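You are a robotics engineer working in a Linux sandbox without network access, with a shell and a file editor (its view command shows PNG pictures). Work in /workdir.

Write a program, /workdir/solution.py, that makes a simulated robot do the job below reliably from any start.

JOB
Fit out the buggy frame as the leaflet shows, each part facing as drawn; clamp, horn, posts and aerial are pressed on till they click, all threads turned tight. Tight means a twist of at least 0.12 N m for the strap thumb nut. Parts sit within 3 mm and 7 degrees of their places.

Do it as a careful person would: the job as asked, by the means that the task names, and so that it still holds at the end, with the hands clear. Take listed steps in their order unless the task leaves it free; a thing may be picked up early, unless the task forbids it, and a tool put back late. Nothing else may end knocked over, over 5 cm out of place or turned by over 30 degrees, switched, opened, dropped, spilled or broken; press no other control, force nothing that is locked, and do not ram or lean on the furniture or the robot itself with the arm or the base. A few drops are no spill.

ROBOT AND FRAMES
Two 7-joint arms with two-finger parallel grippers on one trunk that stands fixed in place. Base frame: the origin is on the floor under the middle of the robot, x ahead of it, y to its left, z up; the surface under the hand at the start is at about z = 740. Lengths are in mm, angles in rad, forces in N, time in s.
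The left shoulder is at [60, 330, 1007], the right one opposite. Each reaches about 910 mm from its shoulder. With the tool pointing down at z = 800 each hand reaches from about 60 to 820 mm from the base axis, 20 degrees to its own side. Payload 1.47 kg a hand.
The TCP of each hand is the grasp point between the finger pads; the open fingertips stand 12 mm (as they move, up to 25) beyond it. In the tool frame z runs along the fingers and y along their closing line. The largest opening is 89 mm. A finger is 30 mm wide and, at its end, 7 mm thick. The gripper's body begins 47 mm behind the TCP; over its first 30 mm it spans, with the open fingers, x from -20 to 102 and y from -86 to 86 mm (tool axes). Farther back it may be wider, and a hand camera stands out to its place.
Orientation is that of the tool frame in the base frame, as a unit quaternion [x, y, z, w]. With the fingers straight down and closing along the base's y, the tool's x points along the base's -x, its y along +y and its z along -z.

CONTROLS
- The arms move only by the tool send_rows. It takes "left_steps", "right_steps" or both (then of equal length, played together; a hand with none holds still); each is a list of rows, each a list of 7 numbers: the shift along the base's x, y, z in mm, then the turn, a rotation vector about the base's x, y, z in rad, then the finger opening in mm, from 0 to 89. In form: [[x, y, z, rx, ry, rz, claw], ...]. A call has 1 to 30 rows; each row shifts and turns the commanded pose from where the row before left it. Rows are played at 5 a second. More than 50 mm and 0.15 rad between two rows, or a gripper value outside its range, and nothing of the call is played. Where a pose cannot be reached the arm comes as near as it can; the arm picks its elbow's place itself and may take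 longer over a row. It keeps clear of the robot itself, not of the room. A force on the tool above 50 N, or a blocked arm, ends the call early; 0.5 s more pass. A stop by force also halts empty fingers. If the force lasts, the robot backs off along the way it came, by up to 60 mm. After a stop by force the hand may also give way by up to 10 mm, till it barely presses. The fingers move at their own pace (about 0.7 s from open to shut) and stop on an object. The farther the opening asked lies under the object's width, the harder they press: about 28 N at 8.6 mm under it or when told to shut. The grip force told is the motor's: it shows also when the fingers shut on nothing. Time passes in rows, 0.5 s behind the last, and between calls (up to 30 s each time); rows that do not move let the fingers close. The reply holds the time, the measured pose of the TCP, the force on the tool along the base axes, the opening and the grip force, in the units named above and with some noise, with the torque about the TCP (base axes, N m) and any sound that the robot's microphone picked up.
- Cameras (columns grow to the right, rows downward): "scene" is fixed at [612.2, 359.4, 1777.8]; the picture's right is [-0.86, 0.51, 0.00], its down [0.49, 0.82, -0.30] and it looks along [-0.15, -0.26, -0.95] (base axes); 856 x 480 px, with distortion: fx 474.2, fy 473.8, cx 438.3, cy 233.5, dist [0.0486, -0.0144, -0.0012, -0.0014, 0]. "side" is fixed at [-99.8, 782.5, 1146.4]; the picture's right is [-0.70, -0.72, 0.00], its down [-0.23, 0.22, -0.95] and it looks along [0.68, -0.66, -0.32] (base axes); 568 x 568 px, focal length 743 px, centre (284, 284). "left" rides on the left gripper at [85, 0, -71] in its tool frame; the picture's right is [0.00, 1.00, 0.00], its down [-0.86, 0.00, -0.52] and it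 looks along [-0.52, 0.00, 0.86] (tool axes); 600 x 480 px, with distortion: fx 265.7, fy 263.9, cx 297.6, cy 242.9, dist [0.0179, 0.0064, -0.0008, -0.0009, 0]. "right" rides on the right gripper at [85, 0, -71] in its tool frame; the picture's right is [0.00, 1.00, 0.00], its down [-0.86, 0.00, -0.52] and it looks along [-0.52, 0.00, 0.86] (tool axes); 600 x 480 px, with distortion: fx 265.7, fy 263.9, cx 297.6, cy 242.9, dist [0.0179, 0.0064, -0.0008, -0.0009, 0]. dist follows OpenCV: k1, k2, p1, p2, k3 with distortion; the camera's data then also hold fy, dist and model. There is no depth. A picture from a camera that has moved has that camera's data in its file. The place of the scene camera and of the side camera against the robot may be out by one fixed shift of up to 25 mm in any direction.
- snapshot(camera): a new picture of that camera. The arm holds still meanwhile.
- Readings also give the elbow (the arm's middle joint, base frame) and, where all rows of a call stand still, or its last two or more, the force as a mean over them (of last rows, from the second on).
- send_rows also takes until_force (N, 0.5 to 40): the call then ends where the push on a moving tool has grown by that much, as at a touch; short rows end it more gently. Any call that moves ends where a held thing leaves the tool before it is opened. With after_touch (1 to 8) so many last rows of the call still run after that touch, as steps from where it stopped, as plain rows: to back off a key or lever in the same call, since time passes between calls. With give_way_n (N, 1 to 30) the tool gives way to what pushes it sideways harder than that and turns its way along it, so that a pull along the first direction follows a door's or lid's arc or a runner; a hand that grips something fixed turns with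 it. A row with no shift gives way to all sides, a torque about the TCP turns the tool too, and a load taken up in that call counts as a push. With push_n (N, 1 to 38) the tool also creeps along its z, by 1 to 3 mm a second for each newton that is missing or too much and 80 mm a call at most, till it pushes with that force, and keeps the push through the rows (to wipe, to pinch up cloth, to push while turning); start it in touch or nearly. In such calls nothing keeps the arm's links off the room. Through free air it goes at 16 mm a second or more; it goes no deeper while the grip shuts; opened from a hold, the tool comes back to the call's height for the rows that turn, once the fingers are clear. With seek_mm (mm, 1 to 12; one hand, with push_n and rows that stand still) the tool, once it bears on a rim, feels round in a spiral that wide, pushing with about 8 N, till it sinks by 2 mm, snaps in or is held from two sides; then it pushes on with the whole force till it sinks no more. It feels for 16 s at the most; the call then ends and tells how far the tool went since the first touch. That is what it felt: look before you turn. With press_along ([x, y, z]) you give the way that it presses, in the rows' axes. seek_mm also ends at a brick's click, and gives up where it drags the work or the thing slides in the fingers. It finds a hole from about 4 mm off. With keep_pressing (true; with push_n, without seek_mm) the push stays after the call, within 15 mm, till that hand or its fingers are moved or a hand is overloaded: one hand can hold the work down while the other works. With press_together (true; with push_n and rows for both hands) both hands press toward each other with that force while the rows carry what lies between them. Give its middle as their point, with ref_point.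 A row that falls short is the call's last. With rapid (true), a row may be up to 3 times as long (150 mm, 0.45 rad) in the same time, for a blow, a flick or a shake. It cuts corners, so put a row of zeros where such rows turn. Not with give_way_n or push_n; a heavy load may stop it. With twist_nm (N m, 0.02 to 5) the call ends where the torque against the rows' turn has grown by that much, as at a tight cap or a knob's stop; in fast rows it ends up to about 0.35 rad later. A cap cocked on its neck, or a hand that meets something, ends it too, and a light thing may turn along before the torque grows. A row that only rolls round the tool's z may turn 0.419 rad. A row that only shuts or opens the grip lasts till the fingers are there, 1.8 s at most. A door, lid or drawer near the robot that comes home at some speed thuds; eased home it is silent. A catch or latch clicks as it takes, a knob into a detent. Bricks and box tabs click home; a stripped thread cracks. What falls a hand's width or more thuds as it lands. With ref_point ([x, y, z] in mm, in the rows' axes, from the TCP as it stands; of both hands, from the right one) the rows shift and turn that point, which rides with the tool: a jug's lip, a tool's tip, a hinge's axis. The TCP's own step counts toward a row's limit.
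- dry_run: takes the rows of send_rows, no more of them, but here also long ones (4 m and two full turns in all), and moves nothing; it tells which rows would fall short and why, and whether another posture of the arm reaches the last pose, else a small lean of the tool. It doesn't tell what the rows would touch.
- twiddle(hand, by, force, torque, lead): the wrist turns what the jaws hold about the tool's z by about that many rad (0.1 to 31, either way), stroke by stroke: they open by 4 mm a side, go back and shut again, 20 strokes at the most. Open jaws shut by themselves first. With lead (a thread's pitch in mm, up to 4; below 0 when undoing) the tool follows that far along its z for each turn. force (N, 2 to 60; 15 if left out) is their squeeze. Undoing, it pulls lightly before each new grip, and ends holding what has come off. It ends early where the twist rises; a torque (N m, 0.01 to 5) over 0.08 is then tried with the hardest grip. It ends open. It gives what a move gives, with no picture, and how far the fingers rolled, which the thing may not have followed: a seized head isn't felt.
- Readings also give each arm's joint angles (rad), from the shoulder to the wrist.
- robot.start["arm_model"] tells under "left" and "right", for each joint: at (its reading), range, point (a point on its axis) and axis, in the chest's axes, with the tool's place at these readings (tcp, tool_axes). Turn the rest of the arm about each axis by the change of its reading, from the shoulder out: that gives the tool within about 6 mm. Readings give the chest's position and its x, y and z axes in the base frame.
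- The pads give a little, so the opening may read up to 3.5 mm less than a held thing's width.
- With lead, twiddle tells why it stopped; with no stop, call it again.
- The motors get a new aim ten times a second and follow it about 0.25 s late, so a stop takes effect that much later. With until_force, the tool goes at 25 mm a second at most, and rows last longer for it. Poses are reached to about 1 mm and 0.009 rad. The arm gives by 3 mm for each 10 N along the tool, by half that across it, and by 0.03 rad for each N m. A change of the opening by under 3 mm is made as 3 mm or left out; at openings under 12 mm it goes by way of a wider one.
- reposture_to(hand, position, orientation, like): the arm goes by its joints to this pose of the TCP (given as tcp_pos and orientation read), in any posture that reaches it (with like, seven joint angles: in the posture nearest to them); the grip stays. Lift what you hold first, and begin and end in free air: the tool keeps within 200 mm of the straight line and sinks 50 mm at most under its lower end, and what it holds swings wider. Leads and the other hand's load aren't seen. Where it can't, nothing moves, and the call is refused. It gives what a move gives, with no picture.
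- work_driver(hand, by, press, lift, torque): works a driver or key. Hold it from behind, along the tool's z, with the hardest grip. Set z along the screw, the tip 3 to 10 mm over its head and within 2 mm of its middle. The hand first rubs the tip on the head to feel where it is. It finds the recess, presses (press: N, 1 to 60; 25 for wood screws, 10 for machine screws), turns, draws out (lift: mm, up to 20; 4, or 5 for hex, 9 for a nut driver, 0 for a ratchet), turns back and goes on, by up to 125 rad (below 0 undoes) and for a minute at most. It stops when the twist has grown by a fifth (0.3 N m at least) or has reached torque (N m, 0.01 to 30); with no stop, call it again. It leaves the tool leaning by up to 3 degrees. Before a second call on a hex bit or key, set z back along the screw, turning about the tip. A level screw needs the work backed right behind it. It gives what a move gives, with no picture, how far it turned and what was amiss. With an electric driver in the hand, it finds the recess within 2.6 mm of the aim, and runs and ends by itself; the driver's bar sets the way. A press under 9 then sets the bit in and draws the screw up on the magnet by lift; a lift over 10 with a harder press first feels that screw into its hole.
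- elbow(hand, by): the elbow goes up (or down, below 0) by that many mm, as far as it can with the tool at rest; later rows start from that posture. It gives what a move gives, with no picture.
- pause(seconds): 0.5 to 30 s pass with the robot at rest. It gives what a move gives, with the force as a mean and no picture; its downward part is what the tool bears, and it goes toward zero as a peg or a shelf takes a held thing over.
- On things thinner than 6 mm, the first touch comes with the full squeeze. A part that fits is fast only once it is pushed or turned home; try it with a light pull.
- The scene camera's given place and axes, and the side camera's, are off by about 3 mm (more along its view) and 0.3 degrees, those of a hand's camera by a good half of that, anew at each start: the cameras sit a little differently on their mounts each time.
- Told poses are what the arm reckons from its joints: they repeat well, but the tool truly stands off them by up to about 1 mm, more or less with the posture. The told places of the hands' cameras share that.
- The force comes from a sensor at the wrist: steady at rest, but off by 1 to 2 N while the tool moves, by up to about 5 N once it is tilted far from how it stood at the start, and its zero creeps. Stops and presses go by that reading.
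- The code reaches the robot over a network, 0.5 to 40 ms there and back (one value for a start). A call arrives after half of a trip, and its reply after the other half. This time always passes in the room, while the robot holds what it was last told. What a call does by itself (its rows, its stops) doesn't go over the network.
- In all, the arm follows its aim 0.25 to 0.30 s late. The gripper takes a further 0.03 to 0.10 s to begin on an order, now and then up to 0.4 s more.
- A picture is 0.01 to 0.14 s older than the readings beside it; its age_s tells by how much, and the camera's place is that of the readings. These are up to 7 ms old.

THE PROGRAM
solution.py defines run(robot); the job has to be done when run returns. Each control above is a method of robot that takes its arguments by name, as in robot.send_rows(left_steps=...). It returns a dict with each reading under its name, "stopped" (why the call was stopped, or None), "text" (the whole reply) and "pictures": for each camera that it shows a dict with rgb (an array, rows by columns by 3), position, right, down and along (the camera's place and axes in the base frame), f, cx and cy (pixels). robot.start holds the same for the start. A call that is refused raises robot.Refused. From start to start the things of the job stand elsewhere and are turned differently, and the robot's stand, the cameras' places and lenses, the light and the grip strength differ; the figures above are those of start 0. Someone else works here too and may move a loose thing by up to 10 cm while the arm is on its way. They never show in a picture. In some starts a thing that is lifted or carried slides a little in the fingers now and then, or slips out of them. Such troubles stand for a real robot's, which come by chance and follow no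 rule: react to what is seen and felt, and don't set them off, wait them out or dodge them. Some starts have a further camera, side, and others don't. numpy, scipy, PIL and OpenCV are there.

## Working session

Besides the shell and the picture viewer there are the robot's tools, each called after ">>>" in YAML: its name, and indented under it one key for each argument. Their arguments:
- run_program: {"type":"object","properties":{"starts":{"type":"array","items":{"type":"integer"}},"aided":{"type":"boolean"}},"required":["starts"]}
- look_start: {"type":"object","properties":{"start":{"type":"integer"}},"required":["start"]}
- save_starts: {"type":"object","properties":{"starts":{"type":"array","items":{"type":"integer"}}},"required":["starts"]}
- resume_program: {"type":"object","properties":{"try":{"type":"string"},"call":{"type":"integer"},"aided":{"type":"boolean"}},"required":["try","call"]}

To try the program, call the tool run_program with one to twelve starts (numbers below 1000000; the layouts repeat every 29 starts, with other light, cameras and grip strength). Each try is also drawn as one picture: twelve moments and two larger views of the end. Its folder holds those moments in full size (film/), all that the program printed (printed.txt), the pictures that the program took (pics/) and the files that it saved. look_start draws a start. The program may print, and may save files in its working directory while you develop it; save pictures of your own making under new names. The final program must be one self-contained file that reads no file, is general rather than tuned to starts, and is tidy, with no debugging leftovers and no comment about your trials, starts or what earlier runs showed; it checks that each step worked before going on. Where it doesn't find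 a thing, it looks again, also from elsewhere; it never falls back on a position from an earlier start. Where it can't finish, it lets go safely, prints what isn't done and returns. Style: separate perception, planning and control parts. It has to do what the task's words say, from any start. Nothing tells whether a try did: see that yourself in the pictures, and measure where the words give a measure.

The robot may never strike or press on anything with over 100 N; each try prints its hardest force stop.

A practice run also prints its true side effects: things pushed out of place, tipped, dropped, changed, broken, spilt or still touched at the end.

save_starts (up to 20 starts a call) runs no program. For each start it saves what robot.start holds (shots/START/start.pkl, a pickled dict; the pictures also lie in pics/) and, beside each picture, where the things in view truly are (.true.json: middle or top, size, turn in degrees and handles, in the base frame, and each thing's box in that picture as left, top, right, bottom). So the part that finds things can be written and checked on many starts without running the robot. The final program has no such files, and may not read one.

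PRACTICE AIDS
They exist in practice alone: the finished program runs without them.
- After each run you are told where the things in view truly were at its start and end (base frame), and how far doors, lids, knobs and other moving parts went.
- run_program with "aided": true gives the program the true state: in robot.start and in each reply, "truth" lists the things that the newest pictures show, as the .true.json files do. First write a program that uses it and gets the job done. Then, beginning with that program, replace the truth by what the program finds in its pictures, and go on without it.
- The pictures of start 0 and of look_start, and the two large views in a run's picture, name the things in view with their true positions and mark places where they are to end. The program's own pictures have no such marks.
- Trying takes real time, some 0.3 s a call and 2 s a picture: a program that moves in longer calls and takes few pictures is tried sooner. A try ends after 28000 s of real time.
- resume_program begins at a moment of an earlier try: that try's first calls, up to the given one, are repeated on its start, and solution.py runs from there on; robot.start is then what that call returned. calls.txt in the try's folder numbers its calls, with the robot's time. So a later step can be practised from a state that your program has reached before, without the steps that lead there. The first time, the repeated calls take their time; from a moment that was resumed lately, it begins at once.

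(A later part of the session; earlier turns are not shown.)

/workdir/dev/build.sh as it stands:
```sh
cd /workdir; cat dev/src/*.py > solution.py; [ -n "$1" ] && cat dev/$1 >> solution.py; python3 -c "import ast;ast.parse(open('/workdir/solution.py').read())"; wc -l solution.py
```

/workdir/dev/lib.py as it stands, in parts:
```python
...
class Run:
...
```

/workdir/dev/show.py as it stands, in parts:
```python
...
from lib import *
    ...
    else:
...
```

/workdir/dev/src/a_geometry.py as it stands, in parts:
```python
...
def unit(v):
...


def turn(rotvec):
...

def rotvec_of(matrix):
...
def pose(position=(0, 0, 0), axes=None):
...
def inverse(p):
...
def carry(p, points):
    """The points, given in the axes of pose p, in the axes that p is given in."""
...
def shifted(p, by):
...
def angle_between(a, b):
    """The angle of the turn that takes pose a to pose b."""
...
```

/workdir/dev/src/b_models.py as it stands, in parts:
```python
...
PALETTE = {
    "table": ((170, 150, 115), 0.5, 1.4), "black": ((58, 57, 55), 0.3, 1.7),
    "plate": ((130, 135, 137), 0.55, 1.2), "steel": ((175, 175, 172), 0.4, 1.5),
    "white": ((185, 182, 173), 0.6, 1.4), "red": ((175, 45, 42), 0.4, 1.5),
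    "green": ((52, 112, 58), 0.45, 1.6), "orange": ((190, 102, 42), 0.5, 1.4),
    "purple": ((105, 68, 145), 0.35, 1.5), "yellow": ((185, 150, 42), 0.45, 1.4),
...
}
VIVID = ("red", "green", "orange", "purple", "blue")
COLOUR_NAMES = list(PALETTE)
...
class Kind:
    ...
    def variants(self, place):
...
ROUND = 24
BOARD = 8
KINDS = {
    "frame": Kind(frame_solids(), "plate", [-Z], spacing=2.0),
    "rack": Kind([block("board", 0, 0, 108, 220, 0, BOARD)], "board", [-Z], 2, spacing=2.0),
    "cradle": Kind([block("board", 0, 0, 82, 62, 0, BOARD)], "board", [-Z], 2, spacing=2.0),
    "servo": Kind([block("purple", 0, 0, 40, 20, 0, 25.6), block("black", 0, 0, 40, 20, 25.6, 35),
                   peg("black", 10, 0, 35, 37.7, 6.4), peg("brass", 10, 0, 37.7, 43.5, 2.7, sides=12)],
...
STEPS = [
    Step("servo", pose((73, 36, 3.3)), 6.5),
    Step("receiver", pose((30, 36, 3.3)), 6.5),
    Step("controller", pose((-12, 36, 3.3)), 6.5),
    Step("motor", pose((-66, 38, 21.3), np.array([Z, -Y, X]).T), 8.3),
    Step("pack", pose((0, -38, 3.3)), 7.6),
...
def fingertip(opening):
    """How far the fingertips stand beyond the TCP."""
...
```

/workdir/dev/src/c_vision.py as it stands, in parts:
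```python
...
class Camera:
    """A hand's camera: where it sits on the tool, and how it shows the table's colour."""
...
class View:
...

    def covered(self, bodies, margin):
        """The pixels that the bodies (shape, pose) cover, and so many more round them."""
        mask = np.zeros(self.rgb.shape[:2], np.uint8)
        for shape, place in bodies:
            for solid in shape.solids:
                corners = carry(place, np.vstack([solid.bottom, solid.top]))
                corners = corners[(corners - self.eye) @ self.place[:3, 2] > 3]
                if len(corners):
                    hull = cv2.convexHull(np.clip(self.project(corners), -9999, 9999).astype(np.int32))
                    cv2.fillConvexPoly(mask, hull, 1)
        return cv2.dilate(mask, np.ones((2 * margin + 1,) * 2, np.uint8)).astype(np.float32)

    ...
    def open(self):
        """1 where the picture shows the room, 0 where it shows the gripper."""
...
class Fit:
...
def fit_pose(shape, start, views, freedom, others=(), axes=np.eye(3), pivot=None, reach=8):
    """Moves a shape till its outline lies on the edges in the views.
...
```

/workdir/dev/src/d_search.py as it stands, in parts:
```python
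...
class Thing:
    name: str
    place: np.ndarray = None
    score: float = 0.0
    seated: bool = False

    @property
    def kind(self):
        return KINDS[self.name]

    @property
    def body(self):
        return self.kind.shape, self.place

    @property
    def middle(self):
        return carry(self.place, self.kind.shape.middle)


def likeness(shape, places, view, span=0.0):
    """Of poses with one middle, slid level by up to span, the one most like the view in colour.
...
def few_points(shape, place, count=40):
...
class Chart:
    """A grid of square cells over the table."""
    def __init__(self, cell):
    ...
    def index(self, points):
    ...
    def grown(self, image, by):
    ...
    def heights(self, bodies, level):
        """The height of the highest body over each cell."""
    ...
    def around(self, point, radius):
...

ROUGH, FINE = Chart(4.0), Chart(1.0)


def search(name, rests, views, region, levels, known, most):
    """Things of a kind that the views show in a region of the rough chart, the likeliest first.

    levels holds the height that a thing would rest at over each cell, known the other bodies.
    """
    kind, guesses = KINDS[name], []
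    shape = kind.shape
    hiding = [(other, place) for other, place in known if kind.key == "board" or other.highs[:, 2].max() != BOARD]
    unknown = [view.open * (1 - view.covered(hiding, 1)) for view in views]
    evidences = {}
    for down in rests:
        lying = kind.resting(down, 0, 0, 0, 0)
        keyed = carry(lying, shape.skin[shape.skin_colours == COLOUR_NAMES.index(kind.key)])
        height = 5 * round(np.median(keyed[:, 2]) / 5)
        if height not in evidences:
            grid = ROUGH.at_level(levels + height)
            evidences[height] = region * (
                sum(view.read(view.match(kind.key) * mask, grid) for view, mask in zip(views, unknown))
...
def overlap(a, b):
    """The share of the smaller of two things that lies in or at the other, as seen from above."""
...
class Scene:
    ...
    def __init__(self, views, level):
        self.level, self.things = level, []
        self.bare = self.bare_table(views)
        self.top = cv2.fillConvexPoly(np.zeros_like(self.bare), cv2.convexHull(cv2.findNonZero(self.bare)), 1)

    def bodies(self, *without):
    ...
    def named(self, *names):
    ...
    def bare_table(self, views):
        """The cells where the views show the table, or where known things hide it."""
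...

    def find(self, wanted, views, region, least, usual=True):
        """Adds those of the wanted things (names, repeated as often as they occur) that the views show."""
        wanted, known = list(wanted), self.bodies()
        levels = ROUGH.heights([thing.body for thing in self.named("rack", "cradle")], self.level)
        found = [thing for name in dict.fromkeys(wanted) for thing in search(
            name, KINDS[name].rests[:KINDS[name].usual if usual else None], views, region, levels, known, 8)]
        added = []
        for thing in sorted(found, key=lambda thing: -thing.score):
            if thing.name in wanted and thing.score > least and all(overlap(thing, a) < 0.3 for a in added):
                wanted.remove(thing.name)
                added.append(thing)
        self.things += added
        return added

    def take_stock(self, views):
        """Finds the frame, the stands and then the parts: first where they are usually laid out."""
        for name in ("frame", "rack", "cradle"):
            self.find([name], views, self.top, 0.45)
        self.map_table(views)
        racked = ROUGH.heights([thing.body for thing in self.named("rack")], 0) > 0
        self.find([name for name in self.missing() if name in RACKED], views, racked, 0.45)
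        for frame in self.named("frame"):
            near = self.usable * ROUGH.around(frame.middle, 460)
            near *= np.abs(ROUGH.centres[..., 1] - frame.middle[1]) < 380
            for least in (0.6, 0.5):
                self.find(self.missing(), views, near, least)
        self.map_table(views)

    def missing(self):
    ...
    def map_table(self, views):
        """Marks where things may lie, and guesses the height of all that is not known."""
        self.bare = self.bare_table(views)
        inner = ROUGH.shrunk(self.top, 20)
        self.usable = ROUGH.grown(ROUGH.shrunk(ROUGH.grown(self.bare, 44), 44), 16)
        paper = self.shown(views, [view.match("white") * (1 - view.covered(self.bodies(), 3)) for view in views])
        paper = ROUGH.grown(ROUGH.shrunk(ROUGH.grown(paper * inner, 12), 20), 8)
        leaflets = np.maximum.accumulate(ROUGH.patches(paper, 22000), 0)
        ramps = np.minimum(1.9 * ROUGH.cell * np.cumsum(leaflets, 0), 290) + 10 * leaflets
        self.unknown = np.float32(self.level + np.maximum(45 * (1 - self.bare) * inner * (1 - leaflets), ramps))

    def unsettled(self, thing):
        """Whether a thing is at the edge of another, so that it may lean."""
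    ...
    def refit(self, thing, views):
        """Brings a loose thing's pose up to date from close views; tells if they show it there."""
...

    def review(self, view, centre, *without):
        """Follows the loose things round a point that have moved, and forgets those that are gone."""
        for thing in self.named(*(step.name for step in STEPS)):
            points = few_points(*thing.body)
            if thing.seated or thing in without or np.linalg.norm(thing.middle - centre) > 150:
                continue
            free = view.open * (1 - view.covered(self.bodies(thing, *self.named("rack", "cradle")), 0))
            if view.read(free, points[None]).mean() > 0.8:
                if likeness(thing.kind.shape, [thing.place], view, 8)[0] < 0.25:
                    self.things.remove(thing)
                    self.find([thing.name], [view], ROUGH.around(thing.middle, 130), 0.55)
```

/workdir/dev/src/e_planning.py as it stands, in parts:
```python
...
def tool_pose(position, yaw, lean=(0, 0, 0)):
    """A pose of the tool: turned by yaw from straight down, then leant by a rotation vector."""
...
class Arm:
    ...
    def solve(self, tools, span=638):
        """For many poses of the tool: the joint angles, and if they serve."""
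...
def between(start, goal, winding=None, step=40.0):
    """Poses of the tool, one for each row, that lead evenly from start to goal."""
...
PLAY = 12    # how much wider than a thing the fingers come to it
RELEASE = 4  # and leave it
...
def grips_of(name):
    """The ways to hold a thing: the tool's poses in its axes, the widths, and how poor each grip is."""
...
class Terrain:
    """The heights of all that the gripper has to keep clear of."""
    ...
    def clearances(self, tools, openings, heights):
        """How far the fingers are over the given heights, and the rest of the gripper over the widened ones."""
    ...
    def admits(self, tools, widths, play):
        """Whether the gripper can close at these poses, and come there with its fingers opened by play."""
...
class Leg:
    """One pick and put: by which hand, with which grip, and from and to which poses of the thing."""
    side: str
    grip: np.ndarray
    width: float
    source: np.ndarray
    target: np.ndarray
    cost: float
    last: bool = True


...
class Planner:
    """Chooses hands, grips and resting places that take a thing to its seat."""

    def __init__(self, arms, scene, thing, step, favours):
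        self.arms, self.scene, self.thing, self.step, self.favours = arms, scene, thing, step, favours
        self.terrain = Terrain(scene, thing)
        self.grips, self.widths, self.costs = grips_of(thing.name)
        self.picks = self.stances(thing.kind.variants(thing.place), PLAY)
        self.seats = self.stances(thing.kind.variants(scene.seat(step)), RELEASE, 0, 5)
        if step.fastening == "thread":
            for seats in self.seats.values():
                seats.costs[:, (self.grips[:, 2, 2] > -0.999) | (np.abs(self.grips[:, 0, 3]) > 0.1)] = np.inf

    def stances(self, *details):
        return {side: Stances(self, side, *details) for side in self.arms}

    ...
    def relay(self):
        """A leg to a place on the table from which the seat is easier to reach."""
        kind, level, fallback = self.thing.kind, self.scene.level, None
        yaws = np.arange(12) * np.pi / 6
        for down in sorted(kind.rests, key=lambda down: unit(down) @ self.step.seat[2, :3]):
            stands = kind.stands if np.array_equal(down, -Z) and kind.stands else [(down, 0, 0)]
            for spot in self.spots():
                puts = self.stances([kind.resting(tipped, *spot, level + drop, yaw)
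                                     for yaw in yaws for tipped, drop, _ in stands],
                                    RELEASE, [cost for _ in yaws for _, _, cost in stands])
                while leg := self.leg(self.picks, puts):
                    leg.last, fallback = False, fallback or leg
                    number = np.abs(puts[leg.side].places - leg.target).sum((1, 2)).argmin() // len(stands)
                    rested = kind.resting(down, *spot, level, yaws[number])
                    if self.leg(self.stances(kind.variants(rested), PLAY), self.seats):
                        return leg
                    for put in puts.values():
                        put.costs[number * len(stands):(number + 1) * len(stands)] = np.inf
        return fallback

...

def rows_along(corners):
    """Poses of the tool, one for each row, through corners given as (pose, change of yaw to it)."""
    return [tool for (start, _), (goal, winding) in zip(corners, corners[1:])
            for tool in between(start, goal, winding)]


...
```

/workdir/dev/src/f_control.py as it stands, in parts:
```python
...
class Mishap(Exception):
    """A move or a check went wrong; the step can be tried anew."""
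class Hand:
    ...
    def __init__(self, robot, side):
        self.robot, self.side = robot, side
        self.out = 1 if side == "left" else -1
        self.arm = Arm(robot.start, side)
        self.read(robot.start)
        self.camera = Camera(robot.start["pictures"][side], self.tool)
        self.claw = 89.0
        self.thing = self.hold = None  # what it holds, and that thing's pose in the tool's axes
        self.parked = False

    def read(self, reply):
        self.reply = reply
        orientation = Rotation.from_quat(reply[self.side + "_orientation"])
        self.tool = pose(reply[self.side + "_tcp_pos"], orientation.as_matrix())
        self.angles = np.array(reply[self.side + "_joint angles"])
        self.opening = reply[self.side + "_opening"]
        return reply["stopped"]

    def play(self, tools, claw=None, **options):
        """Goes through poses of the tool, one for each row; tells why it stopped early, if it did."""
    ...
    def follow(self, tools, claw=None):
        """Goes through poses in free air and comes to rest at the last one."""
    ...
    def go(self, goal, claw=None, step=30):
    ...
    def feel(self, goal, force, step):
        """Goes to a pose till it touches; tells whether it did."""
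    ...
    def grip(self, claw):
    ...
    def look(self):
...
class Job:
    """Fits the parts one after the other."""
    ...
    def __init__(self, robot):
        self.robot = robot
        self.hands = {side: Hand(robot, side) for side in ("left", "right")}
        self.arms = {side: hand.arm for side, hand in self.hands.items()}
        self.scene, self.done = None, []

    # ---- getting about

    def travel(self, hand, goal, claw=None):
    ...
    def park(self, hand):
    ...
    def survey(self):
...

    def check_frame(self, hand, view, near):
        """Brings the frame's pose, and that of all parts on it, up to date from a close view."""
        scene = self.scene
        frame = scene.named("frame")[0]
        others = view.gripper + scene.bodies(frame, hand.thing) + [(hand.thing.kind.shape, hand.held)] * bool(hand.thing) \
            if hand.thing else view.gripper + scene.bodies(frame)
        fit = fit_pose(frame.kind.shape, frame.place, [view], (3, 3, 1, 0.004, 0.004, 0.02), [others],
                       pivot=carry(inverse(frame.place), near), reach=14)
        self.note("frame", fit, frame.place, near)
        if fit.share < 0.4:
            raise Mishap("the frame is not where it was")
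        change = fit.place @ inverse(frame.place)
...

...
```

View /workdir/out/m1.png

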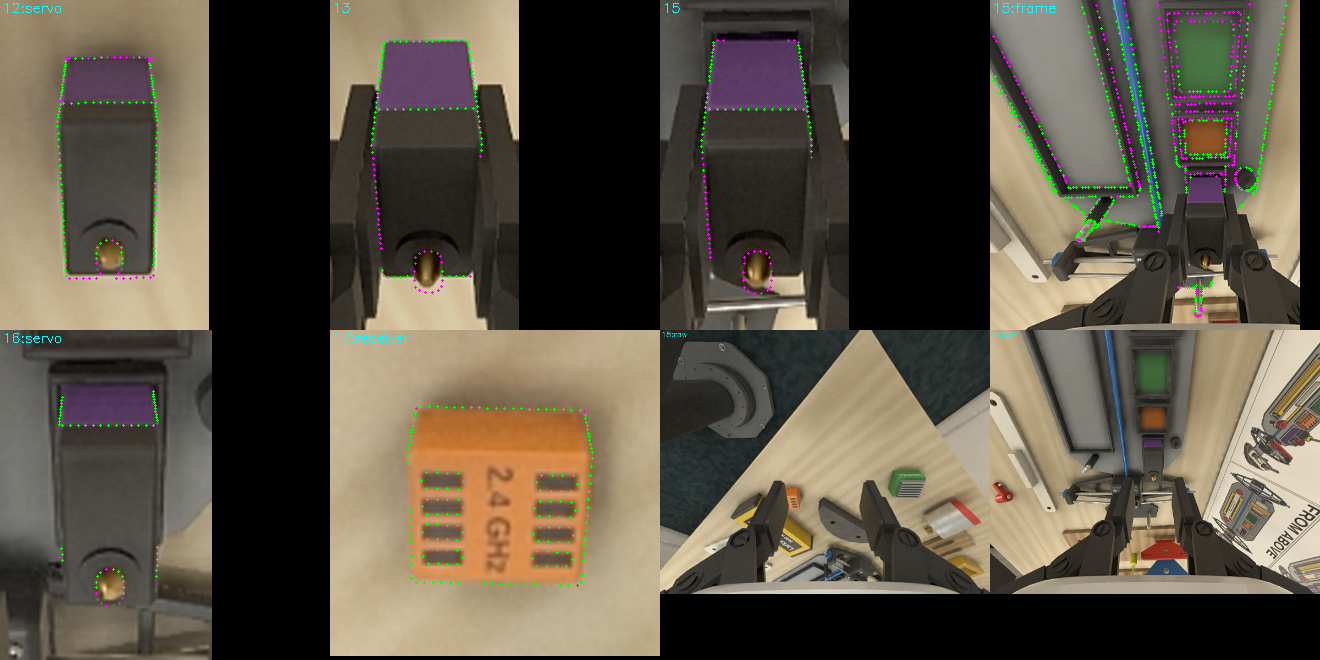

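```bash
cd /workdir; python3 - <<'E'
p='dev/src/c_vision.py'; s=open(p).read()
s=s.replace('''    def covered(self, bodies, margin):
        """The pixels that the bodies (shape, pose) cover, and so many more round them."""''','''    def covered(self, bodies, margin, colours=PALETTE):
        """The pixels that these colours of the bodies (shape, pose) cover, and so many more round them."""''')
s=s.replace("                if len(corners):\n","                if len(corners) and solid.colour in colours:\n")
open(p,'w').write(s)
p='dev/src/b_models.py'; s=open(p).read()
s=s.replace('VIVID = (','GREYS = ("black", "plate", "steel", "white")\nVIVID = (').replace('BOARD = 8\n','').replace(', 0, BOARD)',', 0, 8)')
open(p,'w').write(s)
p='dev/src/d_search.py'; s=open(p).read()
a=s.index('    hiding = ['); b=s.index('    evidences = {}')
s=s[:a]+'''    alike = GREYS if kind.key in GREYS else [kind.key]
    unknown = [view.open * (1 - view.covered(known, 1, alike)) for view in views]
'''+s[b:]
a=s.index('    def find(self'); b=s.index('    def take_stock')
s=s[:a]+'''    def find(self, wanted, views, region, least, usual=True):
        """Adds those of the wanted things (names, repeated as often as they occur) that the views show."""
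        wanted, known = list(wanted), self.bodies()
        bases = self.named("rack", "cradle") if usual else self.things
        levels = ROUGH.heights([thing.body for thing in bases], self.level)
        found = [thing for name in dict.fromkeys(wanted) for thing in search(
            name, KINDS[name].rests[:KINDS[name].usual if usual else None], views, region, levels, known, 8)]
        added = []
        for thing in sorted(found, key=lambda thing: -thing.score):
            rivals = added + [other for other in self.things if other.kind.key == thing.kind.key]
            if thing.name in wanted and thing.score > least and all(overlap(thing, other) < 0.3 for other in rivals):
                wanted.remove(thing.name)
                added.append(thing)
        self.things += added
        explained = ROUGH.grown(ROUGH.heights([thing.body for thing in added], 0), 20) > 0
        self.unknown[explained & (self.unknown <= self.level + CLUTTER)] = self.level
        return added

'''+s[b:]
s=s.replace("45 * (1 - self.bare)","CLUTTER * (1 - self.bare)").replace('ROUGH, FINE = Chart(4.0), Chart(1.0)','ROUGH, FINE = Chart(4.0), Chart(1.0)\nCLUTTER = 45  # the height taken for things that are not known')
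s=s.replace("        self.bare = self.bare_table(views)\n        self.top =","        self.unknown = np.full(ROUGH.size, level, np.float32)\n        self.bare = self.bare_table(views)\n        self.top =")
a=s.index('    def review(self')
s=s[:a]+'''    def review(self, view, centre, *without):
        """Follows the loose things round a point that have moved, and forgets those that are gone."""
        for thing in self.named("rack", "cradle", *(step.name for step in STEPS)):
            if thing.seated or thing in without or np.linalg.norm(thing.middle - centre) > 160:
                continue
            nearer = [other.body for other in self.things if other is not thing and other.middle[2] > thing.middle[2] - 3]
            if view.read(view.open * (1 - view.covered(nearer, 0)), few_points(*thing.body)[None]).mean() > 0.75:
                if likeness(thing.kind.shape, [thing.place], view, 8)[0] < 0.2:
                    print("    review:", thing.name, "has moved")
                    self.things.remove(thing)
                    self.find([thing.name], [view], ROUGH.around(thing.middle, 130), 0.55)

    def move_frame(self, place):
        """Moves the frame to a pose, and all that is seated on it."""
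        change = place @ inverse(self.named("frame")[0].place)
        for thing in self.things:
            if thing.seated or thing.name == "frame":
                thing.place = change @ thing.place
'''
open(p,'w').write(s)

p='dev/src/e_planning.py'; s=open(p).read()
a=s.index('    def __init__(self, arms, scene, thing, step, favours):'); b=s.index('    def stances(self')
s=s[:a]+'''    def __init__(self, arms, scene, thing, step, favours, held=None):
        """favours adds a cost to each hand; held is the leg under way, if the thing is in a hand."""
        self.scene, self.thing, self.step, self.favours = scene, thing, step, favours
        self.arms = {held.side: arms[held.side]} if held else arms
        self.terrain = Terrain(scene, thing)
        self.grips, self.widths, self.costs = grips_of(thing.name)
        self.picks = None
        if held:
            self.grips, self.widths, self.costs = held.grip[None], np.array([held.width]), np.zeros(1)
        self.picks = self.stances([thing.place] if held else thing.kind.variants(thing.place), PLAY)
        self.seats = self.stances(thing.kind.variants(scene.seat(step)), RELEASE, 0, 5)
        for side in self.arms:
            if held:
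                self.picks[side].costs[:], self.picks[side].sure[:] = 0, True
            if step.fastening == "thread":
                off_axis = np.linalg.norm(self.grips[:, :2, 3] + 15 * self.grips[:, :2, 2], axis=1)
                self.seats[side].costs[:, (self.grips[:, 2, 2] > -0.997) | (off_axis > 2)] = np.inf
        self.held = held

'''+s[b:]
s=s.replace("        self.picks = None\n","")
s=s.replace("                    if self.leg(self.stances(kind.variants(rested), PLAY), self.seats):","                    if self.held or self.leg(self.stances(kind.variants(rested), PLAY), self.seats):")
s=s.replace('''def rows_along(corners):''','''def vantage(hands, terrain, point, distance, earlier):
    """The handiest side and pose of the tool to see a point from, other than from earlier places."""
    best = np.inf, None, None
    for hand in hands:
        outward = unit(np.cross(point - hand.arm.shoulder, Z))
        tools = np.array([tool_pose(point, yaw, lean * outward) for yaw in np.arange(12) * np.pi / 6
                          for lean in (0, 0.3, 0.6)])
        eyes = carry_all(tools, -distance * unit((-0.35, 0, 1)))
        tools[:, :3, 3] = eyes - tools[:, :3, :3] @ hand.camera.mount[:3, 3]
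        sights = point + np.linspace(0.3, 1, 12)[:, None, None] * (eyes - point)
        angles, good = hand.arm.solve(tools)
        good &= (np.minimum(*terrain.clearances(tools, 89, terrain.wide)) > 20)
        good &= np.all(sights[..., 2] > terrain.heights[FINE.index(sights)], 0)
        costs = np.abs(angles - hand.angles).max(1) + hand.parked + 6 * (1 + tools[:, 2, 2])
        for eye in earlier:
            costs += 12 * np.maximum(0.6 - np.linalg.norm(unit(eyes - point) - unit(eye - point), axis=1), 0)
        costs[~good] = np.inf
        best = min(best, (costs.min(), hand, tools[costs.argmin()]), key=lambda choice: choice[0])
    return best[1:]


def rows_along(corners):''')
s=s.replace("eyes = carry_all(tools, -distance * unit((-0.35, 0, 1)))","eyes = point - distance * tools[:, :3, :3] @ unit((-0.35, 0, 1))")
open(p,'w').write(s)

p='dev/src/f_control.py'; s=open(p).read()
a=s.index('    def check_frame(self')
s=s[:a]+'''    def look_at(self, point, distance, earlier=()):
        """A view of a point by whichever hand gets there best; a hand that holds something keeps the turn."""
        hands = [hand for hand in self.hands.values() if hand.thing] or self.hands.values()
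        hand, tool = vantage(hands, Terrain(self.scene), point, distance, [view.eye for view in earlier])
        if hand is None:
            return []
        self.travel(hand, tool, None if hand.thing else 89)
        return [hand.look()]

    def hunt(self, name):
        """Looks for a thing round where it was last, and then all over the table."""
        scene = self.scene
        middle = scene.named("frame")[0].middle * (1, 1, 0) + scene.level * Z
        last = self.last_seen.get(name, middle)
        points = [middle + (x, y, 0) for x in (-220, -30, 160) for y in (-350, -120, 110, 340)]
        points.sort(key=lambda point: np.linalg.norm(point - last))
        views = []
        for point in [last * (1, 1, 0) + scene.level * Z] * 2 * (name in self.last_seen) + points:
            views += self.look_at(point, 270, views[-1:])
            if views:
                scene.review(views[-1], point)
                region = ROUGH.around(point, 220) * ROUGH.grown(scene.top, 16) * (scene.unknown < scene.level + 60)
                for place in self.false_leads.get(name, []):
                    region *= 1 - ROUGH.around(place, 25)
                if scene.find([name], views[-1:], region, 0.5, usual=False):
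                    return
        raise Mishap(f"the {name} is not found")

    def forget(self, thing):
        self.scene.things.remove(thing)
        self.last_seen[thing.name] = thing.middle

    def check_frame(self, hand, view, near):
        """Brings the frame's pose up to date from a close view; looks for it if it has moved."""
        scene = self.scene
        frame = scene.named("frame")[0]
        others = view.gripper + scene.bodies(frame)
        fit = fit_pose(frame.kind.shape, frame.place, [view], (3, 3, 0.6, 0.003, 0.003, 0.02), [others],
                       pivot=carry(inverse(frame.place), near), reach=14)
        self.note("frame", fit, frame.place, near)
        if fit.share > 0.4:
            return scene.move_frame(fit.place)
        views = self.look_at(frame.middle, 300)
        found = search("frame", frame.kind.rests, views, ROUGH.around(frame.middle, 170),
                       np.full(ROUGH.size, scene.level), [], 4)
        if found and found[0].score > 0.3:
            scene.move_frame(found[0].place)
        raise Mishap("the frame was not where it had been")

    def note(self, name, fit, before, near):
        change = fit.place @ inverse(before)
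        print(f"{name} {fit.share:.2f}/{fit.count}", *(carry(change, near) - near).round(1), "|",
              *np.degrees(rotvec_of(change[:3, :3])).round(1), end="; ")

    def check_hold(self, hand, view):
        """Measures how the held thing lies in the fingers; its depth is kept unless it clearly slid."""
        thing, pads = hand.thing, (fingertip(hand.opening) - 6) * Z
        firm, slid = (fit_pose(thing.kind.shape, thing.place, [view], freedom, [view.gripper + self.scene.bodies(thing)],
                               hand.tool[:3, :3], carry(inverse(hand.hold), pads), reach)
                      for freedom, reach in (((1.5, 0.6, 0.15, 0.012, 0.05, 0.015), 10),
                                             ((4, 0.6, 4, 0.02, 0.2, 0.02), 24)))
        for name, fit in (("firm", firm), ("slid", slid)):
            self.note(name, Fit(inverse(hand.tool) @ fit.place, fit.share, fit.count), hand.hold, pads)
        fit = slid if slid.share > firm.share + 0.15 else firm
        if fit.share > 0.4:
            hand.hold, thing.place = inverse(hand.tool) @ fit.place, fit.place
        print()

    # ---- picking up and putting down

    def plan(self, thing, step, held=None):
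        favours = {side: 1.0 * hand.parked for side, hand in self.hands.items()}
        leg = Planner(self.arms, self.scene, thing, step, favours, held).plan()
        if leg is None:
            raise Mishap(f"there is no way to take the {thing.name} to its seat")
        return leg

    def study(self, thing):
        """Fits a thing that may lean to two close views."""
        views = self.look_at(thing.middle, 170)
        views += self.look_at(thing.middle, 170, views)
        before = thing.place
        if not views or not self.scene.refit(thing, views):
            self.forget(thing)
            raise Mishap(f"the {thing.name} is not where it was")
        self.note("studied", Fit(thing.place, thing.score), before, thing.middle)

    def approach(self, thing, step):
        """Brings a hand over the thing and measures where that lies; gives the leg to go with it."""
        if self.scene.unsettled(thing):
            self.study(thing)
        leg = self.plan(thing, step)
        for _ in range(4):
            hand = self.hands[leg.side]
            self.travel(hand, leg.source @ leg.grip @ pose(-60 * Z), min(leg.width + 34, 89))
            view = hand.look()
            self.scene.review(view, thing.middle, thing)
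            before = thing.place
            if not self.scene.refit(thing, [view]):
                self.forget(thing)
                self.scene.find([thing.name], [view], ROUGH.around(thing.middle, 130), 0.6)
                raise Mishap(f"the {thing.name} is not where it was")
            self.note("lying", Fit(thing.place, thing.score), before, thing.middle)
            leg = self.plan(thing, step)
            hover = leg.source @ leg.grip @ pose(-60 * Z)
            if (leg.side == hand.side and np.linalg.norm(hover[:3, 3] - hand.tool[:3, 3]) < 25
                    and angle_between(hover, hand.tool) < 0.4):
                return leg
        raise Mishap(f"no grip on the {thing.name} holds good")

    def pick(self, thing, leg):
        hand = self.hands[leg.side]
        goal = leg.source @ leg.grip
        hand.go(goal @ pose(-45 * Z), leg.width + PLAY)
        touched = hand.feel(goal, 4, 4)
        if np.linalg.norm(hand.tool[:3, 3] - goal[:3, 3]) < 3:
            if touched:
                hand.go(shifted(hand.tool, 0.8 * Z))
            hand.grip(0)
            print("grip", leg.width, hand.opening, touched)
            if leg.width - 4 < hand.opening < leg.width + 2:
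                off = carry(inverse(hand.tool), goal[:3, 3]) * (1, 0, 1)
                hand.thing, hand.hold, hand.width = thing, pose(off) @ inverse(leg.grip), leg.width
                hand.follow(between(hand.tool, shifted(hand.tool, 16 * Z), step=6) + [shifted(hand.tool, 45 * Z)])
                return self.check_hold(hand, hand.look())
            hand.grip(max(leg.width, hand.opening) + PLAY)
        hand.go(hand.tool @ pose(-60 * Z))
        self.forget(thing)
        raise Mishap(f"the fingers missed the {thing.name}")

    def let_go(self, hand):
        """Opens as far as there is room, and backs off along the fingers."""
        terrain, width = Terrain(self.scene, hand.thing), np.array([hand.width])
        hand.thing = None
        hand.grip(hand.width + next((play for play in (PLAY, 8) if terrain.admits(hand.tool[None], width, play)),
                                    RELEASE))
        hand.follow([hand.tool @ pose(-back * Z) for back in (5, 15, 35, 60)])

    def put(self, hand, target):
        thing = hand.thing
        self.travel(hand, shifted(target, 30 * Z) @ inverse(hand.hold))
        view = hand.look()
        self.check_hold(hand, view)
        goal = target @ inverse(hand.hold)
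        hand.go(shifted(goal, 8 * Z))
        print("put", hand.feel(shifted(goal, -2 * Z), 3, 1), (hand.tool[:3, 3] - goal[:3, 3]).round(1))
        self.let_go(hand)
        self.forget(thing)
        print([(t.score, t.place[2, :3].round(2)) for t in
               self.scene.find([thing.name], [hand.look()], ROUGH.around(thing.middle, 50), 0.55, usual=False)])

    # ---- seating

    def aim(self, hand, step, variant):
        """Measures the frame and the held thing in one view; gives the tool's pose that seats the thing."""
        view = hand.look()
        self.check_frame(hand, view, self.scene.seat(step)[:3, 3])
        self.check_hold(hand, view)
        return self.scene.seat(step) @ variant @ inverse(hand.hold)

    def seat(self, hand, target, step):
        thing, variant = hand.thing, inverse(self.scene.seat(step)) @ target
        self.travel(hand, shifted(target, (step.entry + 20) * Z) @ inverse(hand.hold))
        goal = self.aim(hand, step, variant)
        for _ in range(3):
            hand.go(shifted(goal, (step.entry + 4) * Z))
            goal = self.aim(hand, step, variant)
            if np.linalg.norm((hand.tool[:2, 3] - goal[:2, 3])) < 0.8 and angle_between(hand.tool, goal) < 0.02:
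                break
        hand.go(shifted(goal, (step.entry + 3) * Z))
        touched = hand.feel(shifted(goal, -3 * Z), 4, 1.5)
        print("down", touched, (hand.tool[:3, 3] - goal[:3, 3]).round(1))
        if step.fastening == "click":
            hand.play([hand.tool] * 8, push_n=38, press_along=[0, 0, -1])
            print("pressed", (hand.tool[:3, 3] - goal[:3, 3]).round(1), hand.reply["text"])
        if step.fastening == "thread":
            for _ in range(4):
                hand.read(self.robot.twiddle(hand=hand.side, by=31, force=15, torque=0.2, lead=1.0))
                print("twiddled", (hand.tool[:3, 3] - goal[:3, 3]).round(1), hand.reply["text"], list(hand.reply))
                if hand.reply["stopped"]:
                    break
        self.let_go(hand)
        thing.seated = True
        view = hand.look()
        self.check_frame(hand, view, goal[:3, 3])
        fit = fit_pose(thing.kind.shape, self.scene.seat(step), [view], (1.5, 1.5, 0.5, 0.02, 0.02, 0.05),
                       [view.gripper + self.scene.bodies(thing)])
        self.note("seated", fit, self.scene.seat(step), goal[:3, 3])
        print()
        thing.place = fit.place

    def advance(self, step):
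        """Takes a step's part one leg on its way; tells whether it is seated then."""
        hand = next((hand for hand in self.hands.values() if hand.thing), None)
        if hand is None:
            if all(thing.seated for thing in self.scene.named(step.name)):
                self.hunt(step.name)
            thing = min((thing for thing in self.scene.named(step.name) if not thing.seated),
                        key=lambda thing: np.linalg.norm(thing.middle - self.scene.seat(step)[:3, 3]))
            leg = self.approach(thing, step)
            hand = self.hands[leg.side]
            print(f"\\n== {step.name}: {leg.side} w{leg.width} last {leg.last} t={hand.reply['clock']}",
                  [round(np.degrees(np.arccos(-(p @ leg.grip)[2, 2] * 0.99999))) for p in (leg.source, leg.target)])
            self.pick(thing, leg)
        else:
            leg = self.plan(hand.thing, step, Leg(hand.side, inverse(hand.hold), hand.width))
        if leg.last:
            self.seat(hand, leg.target, step)
        else:
            self.put(hand, leg.target)
        return leg.last

    def fit(self, step):
        for _ in range(12):
            try:
                if self.advance(step):
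                    return
            except Mishap as mishap:
                print(f"!! {step.name}: {mishap}")
                for hand in self.hands.values():
                    if hand.thing and abs(hand.opening - hand.width) > 4:
                        self.forget(hand.thing)
                        hand.thing = None
        raise Mishap(f"the {step.name} could not be fitted")


def run(robot):
    job = Job(robot)
    job.survey()
    print("missing", job.scene.missing())
    for step in STEPS:
        job.fit(step)
    for hand in job.hands.values():
        job.park(hand)
'''
s=s.replace("        self.scene, self.done = None, []\n","        self.scene, self.done = None, []\n        self.last_seen, self.false_leads = {}, {}\n")
s=s.replace('''        self.read(robot.start)
        self.camera = Camera(robot.start["pictures"][side], self.tool)
        self.claw = 89.0
        self.thing = self.hold = None  # what it holds, and that thing's pose in the tool's axes
''','''        self.thing = self.hold = self.width = None  # what it holds, its pose in the tool's axes, its width
        self.read(robot.start)
        self.camera = Camera(robot.start["pictures"][side], self.tool)
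        self.claw = 89.0
''')
s=s.replace('''        self.opening = reply[self.side + "_opening"]
''','''        self.opening = reply[self.side + "_opening"]
        if self.thing:
            self.thing.place = self.tool @ self.hold
''')
s=s.replace('''
    @property
    def held(self):
        return self.tool @ self.hold
''','')
open(p,'w').write(s)
p='dev/src/e_planning.py'; s=open(p).read()
s=s.replace('''    source: np.ndarray
    target: np.ndarray
    cost: float
''','''    source: np.ndarray = None
    target: np.ndarray = None
    cost: float = 0.0
''')
open(p,'w').write(s)
E
bash dev/build.sh hook.py
```

```text
1771 solution.py
```

>>> run_program:
  starts: [0]
  aided: true

```text
start 0: the program ran to its end; ended at 291 s after 158 calls; force stops 0; side effects: none; picture: runs/015_start0/film.png
truly, at the start (base frame, mm): buggy motor middle [557.0, 420.0, 758.0], turned 94.0 degrees; speed controller middle [462.0, 416.0, 751.0], turned 44.0 degrees; receiver middle [356.0, 371.0, 749.0], turned -46.0 degrees; steering servo middle [397.0, -137.0, 762.0], turned -110.0 degrees; drive pack middle [393.0, 224.0, 751.0], turned 168.0 degrees; pack strap middle [453.0, 13.0, 749.0], turned -92.0 degrees; front buffer middle [470.0, 301.0, 749.0], turned -86.0 degrees; buffer brace middle [355.0, 111.0, 748.0], turned 163.0 degrees; short red damper stay middle [636.0, -145.0, 767.0], turned -87.0 degrees; tall blue damper stay middle [639.0, -201.0, 774.0], turned -87.0 degrees; motor clamp middle [740.0, 376.0, 748.0], turned 102.0 degrees; strap thumb nut middle [361.0, 15.0, 746.0], turned 72.0 degrees; body post middle [524.0, -149.0, 778.0], turned -87.0 degrees; strap thumb nut middle [771.0, -178.0, 746.0], turned -18.0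 degrees; body post middle [527.0, -209.0, 778.0], turned -87.0 degrees; servo horn middle [397.0, -30.0, 746.0], turned 104.0 degrees
truly, at the end (base frame, mm): buggy motor middle [617.0, 177.0, 762.0], turned -90.0 degrees; speed controller middle [619.0, 117.0, 759.0], turned 90.0 degrees; receiver middle [616.0, 75.0, 753.0], turned 90.0 degrees; steering servo middle [616.0, 33.0, 766.0], turned -90.0 degrees; drive pack middle [542.0, 105.0, 755.0], turned 90.0 degrees; pack strap middle [453.0, 13.0, 749.0], turned -92.0 degrees; front buffer middle [470.0, 301.0, 749.0], turned -86.0 degrees; buffer brace middle [355.0, 111.0, 748.0], turned 163.0 degrees; short red damper stay middle [636.0, -145.0, 767.0], turned -87.0 degrees; tall blue damper stay middle [639.0, -201.0, 774.0], turned -87.0 degrees; motor clamp middle [740.0, 376.0, 748.0], turned 102.0 degrees; strap thumb nut middle [361.0, 15.0, 746.0], turned 72.0 degrees; body post middle [524.0, -149.0, 778.0], turned -87.0 degrees; strap thumb nut middle [771.0, -178.0, 746.0], turned -18.0 degrees; body post middle [527.0, -209.0, 778.0], turned -87.0 degrees; servo horn middle [398.0, -37.0, 747.0], turned 58.0 degrees
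91 0.1 0.1 -0.0 | -0.0 0.1 -0.0; slid 0.91/91 0.2 0.1 -0.1 | -0.0 0.1 -0.1; 
down True [-0.4  0.  -0.4]
#38 frame 0.83/733 0.0 -0.1 0.1 | 0.0 -0.0 -0.0; seated 0.90/104 -1.1 -0.7 0.1 | -0.1 -0.0 -0.0; 
#39 lying 0.79/0 1.1 -2.1 -0.1 | 0.0 0.1 -0.1; 
== pack: left w46 last True t=217.5 [0, 0]
grip 46 45.9 False
#40 firm 0.80/470 -0.5 1.2 0.0 | -0.1 -0.7 -0.1; slid 0.80/470 -0.5 1.2 0.0 | -0.1 -0.7 -0.1; 
#41 frame 0.56/309 2.3 0.7 0.3 | -0.1 -0.0 0.1; firm 0.82/425 -2.1 0.9 -0.0 | 0.0 -0.0 0.3; slid 0.83/428 -2.4 0.8 0.6 | -0.1 -0.4 0.1; 
#42 frame 0.43/343 -0.2 -0.0 -0.2 | 0.0 0.0 -0.0; firm 0.78/406 0.2 -0.3 -0.0 | -0.0 0.1 -0.1; slid 0.75/409 0.3 -0.3 -0.2 | -0.0 0.2 -0.1; 
#43 frame 0.39/322 -0.2 0.5 -0.0 | -0.1 -0.0 -0.0; #44 !! pack: the frame was not where it had been
#45 frame 0.62/314 -2.0 -0.8 0.4 | 0.1 -0.0 -0.0; firm 0.83/405 1.6 -2.1 0.1 | -0.0 0.1 -0.0; slid 0.39/412 -0.1 -0.6 7.8 | -0.5 1.7 -0.4; 
#46 frame 0.60/336 0.1 0.1 -0.4 | -0.1 -0.1 -0.0; firm 0.65/420 -0.3 0.0 -0.1 | 0.0 0.1 0.0; slid 0.78/419 -0.8 -0.0 0.9 | -0.1 -0.6 -0.0; 
down True [-0.2 -0.3  0.3]
#47 frame 0.80/497 0.1 0.0 -0.1 | 0.0 0.1 0.0; seated 0.93/280 -0.1 -0.5 0.2 | 0.2 0.1 0.3; 
#48 lying 0.79/0 1.6 0.5 -0.1 | -0.0 0.0 -0.2; 
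== horn: left w31.6 last False t=254.6 [0, 67]
grip 31.6 31.8 False
#49 firm 0.72/98 -0.0 1.8 0.0 | -0.4 -0.2 -0.6; slid 0.79/98 -1.4 1.8 2.1 | -1.0 -4.1 -0.8; 
#50 firm 0.69/87 0.9 -1.8 0.1 | 0.1 4.9 1.3; slid 0.76/88 -1.0 -1.9 3.6 | 0.5 -2.2 1.4; 
put True [-0.3 -0.   2.8]
#51 []
#52 #53 lying 0.63/0 0.8 -2.4 -7.3 | 0.8 6.8 -0.8; !! horn: there is no way to take the horn to its seat
!! horn: there is no way to take the horn to its seat
!! horn: there is no way to take the horn to its seat
!! horn: there is no way to take the horn to its seat
!! horn: there is no way to take the horn to its seat
!! horn: there is no way to take the horn to its seat
!! horn: there is no way to take the horn to its seat
!! horn: there is no way to take the horn to its seat
!! horn: there is no way to take the horn to its seat
!! horn: there is no way to take the horn to its seat
!! horn: there is no way to take the horn to its seat
Traceback (most recent call last):
  File "solution.py", line 1766, in run
    try: _run(robot)
         ~~~~^^^^^^^
  File "solution.py", line 1735, in run
    job.fit(step)
    ~~~~~~~^^^^^^
  File "solution.py", line 1727, in fit
    raise Mishap(f"the {step.name} could not be fitted")
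<run_path>.Mishap: the horn could not be fitted
```

```bash
cd /workdir; python3 - <<'E'
import sys; sys.path.insert(0,'dev')
from lib import *
r=Run('015')
for i,l in enumerate(r.looks):
    if i>11:
        v=r.view(i); print(i,l['side'][0],(v.tool[:3,3]-l['tool'][:3,3]).round(1),round(np.degrees(angle_between(v.tool,l['tool'])),1),end=' | ')
E
grep -A12 "== controller" runs/015_start0/printed.txt | cut -c1-220; python3 dev/show.py 015 43:frame 42:frame 49 50:raw 51:raw 52:raw 53:horn 47:raw
```

```text
12 r [0.1 1.2 0.3] 0.1 | 13 r [ 0.2  1.  -0.2] 0.2 | 14 r [-0.3  0.7  0.1] 0.1 | 15 r [0.1 0.8 0.4] 0.2 | 16 r [-0.1  0.8 -0.1] 0.0 | 17 l [1.  1.  0.1] 0.1 | 18 l [1.2 0.1 0.1] 0.1 | 19 l [ 0.5 -2.2  0.2] 0.2 | 20 l [-0.1 -1.9 -0.1] 0.0 | 21 l [ 0.3 -1.8  0.3] 0.1 | 22 l [ 0.4 -1.6 -0.3] 0.1 | 23 l [ 2.5 -0.4  0.2] 0.1 | 24 l [-0.2 -0.7  0.3] 0.1 | 25 l [ 2.6 -0.4  0.3] 0.1 | 26 l [-0.4 -0.7  0.3] 0.1 | 27 l [-0.2 -0.8 -0.3] 0.1 | 28 l [ 2.6 -0.4  0.1] 0.1 | 29 l [ 2.7 -0.4  0.2] 0.1 | 30 l [2.1 0.6 0.1] 0.1 | 31 l [2.  0.5 0.1] 0.1 | 32 l [1.7 0.5 0.4] 0.0 | 33 l [1.9 0.6 0.2] 0.1 | 34 l [2.1 0.5 0.2] 0.1 | 35 l [ 0.4 -1.9  0.2] 0.2 | 36 l [ 0.2 -1.7 -0.2] 0.1 | 37 l [ 0.  -1.8 -0.1] 0.1 | 38 l [-0.  -1.8  0.1] 0.1 | 39 l [ 2.1 -1.8  0.2] 0.1 | 40 l [ 2.  -1.8  0.3] 0.0 | 41 l [2.1 0.3 0.4] 0.1 | 42 l [1.9 0.4 0.3] 0.1 | 43 l [1.8 0.5 0.4] 0.1 | 44 l [ 1.   1.1 -0. ] 0.1 | 45 l [ 0.3 -1.9  0.1] 0.0 | 46 l [ 0.2 -1.6  0.1] 0.1 | 47 l [ 0.1 -1.7 -0.2] 0.1 | 48 l [ 2.5 -1.1  0.2] 0.1 | 49 l [ 2.4 -1.4 -0. ] 0.1 | 50 l [-0.5 -2.4  2.1] 0.1 | 51 l [-0.1 -2.6  1.8] 0.1 | 52 l [ 0.6  0.4 -0. ] 0.1 | 53 l [ 2.  -1.9  0.2] 0.1 | == controller: left w32 last True t=171.1 [0, 0]
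grip 32 31.8 False
#29 firm 0.66/318 -0.1 -1.8 0.1 | -0.1 2.2 -0.0; slid 0.65/316 -0.8 -1.8 1.1 | -0.2 0.5 -0.1; 
#30 frame 0.56/576 1.8 1.0 0.0 | -0.1 -0.0 -0.1; firm 0.68/299 -0.3 -0.1 0.1 | -0.1 -0.8 -0.2; slid 0.64/294 -1.8 -0.2 1.6 | 0.1 -2.1 -0.2; 
#31 frame 0.55/460 0.0 0.1 0.4 | -0.0 0.2 -0.0; firm 0.73/287 -0.2 -0.0 0.1 | -0.1 -0.3 -0.1; slid 0.66/296 -1.5 -0.1 1.5 | 0.2 -1.3 0.1; 
down True [ 0.5 -0.2  6.9]
#32 frame 0.70/661 -0.3 -0.0 -0.4 | -0.0 -0.1 0.0; seated 0.64/283 -0.2 -1.8 -0.2 | 0.1 -0.1 -0.3; 
#33 lying 0.62/0 1.2 0.9 -1.5 | 0.0 -2.8 -2.4; 
== motor: left w36 last True t=190.2 [3, 0]
grip 36 35.1 False
#34 firm 0.58/104 -0.3 1.5 -0.0 | 0.1 -0.3 0.6; slid 0.62/100 -0.1 1.5 -0.3 | 0.2 -0.4 0.8; 
#35 frame 0.78/622 -1.7 -1.1 -0.2 | 0.0 -0.1 0.1; firm 0.81/95 1.5 -1.7 -0.1 | -0.2 0.1 -0.6; slid 0.66/93 1.9 -1.9 -0.7 | -0.2 1.5 -0.9; 
#36 frame 0.73/613 -0.2 -0.0 -0.1 | 0.0 0.0 0.0; firm 0.89/90 0.1 -0.0 -0.0 | -0.0 -0.2 -0.1; slid 0.89/90 0.1 -0.0 -0.1 | -0.1 -0.2 -0.1; 
```

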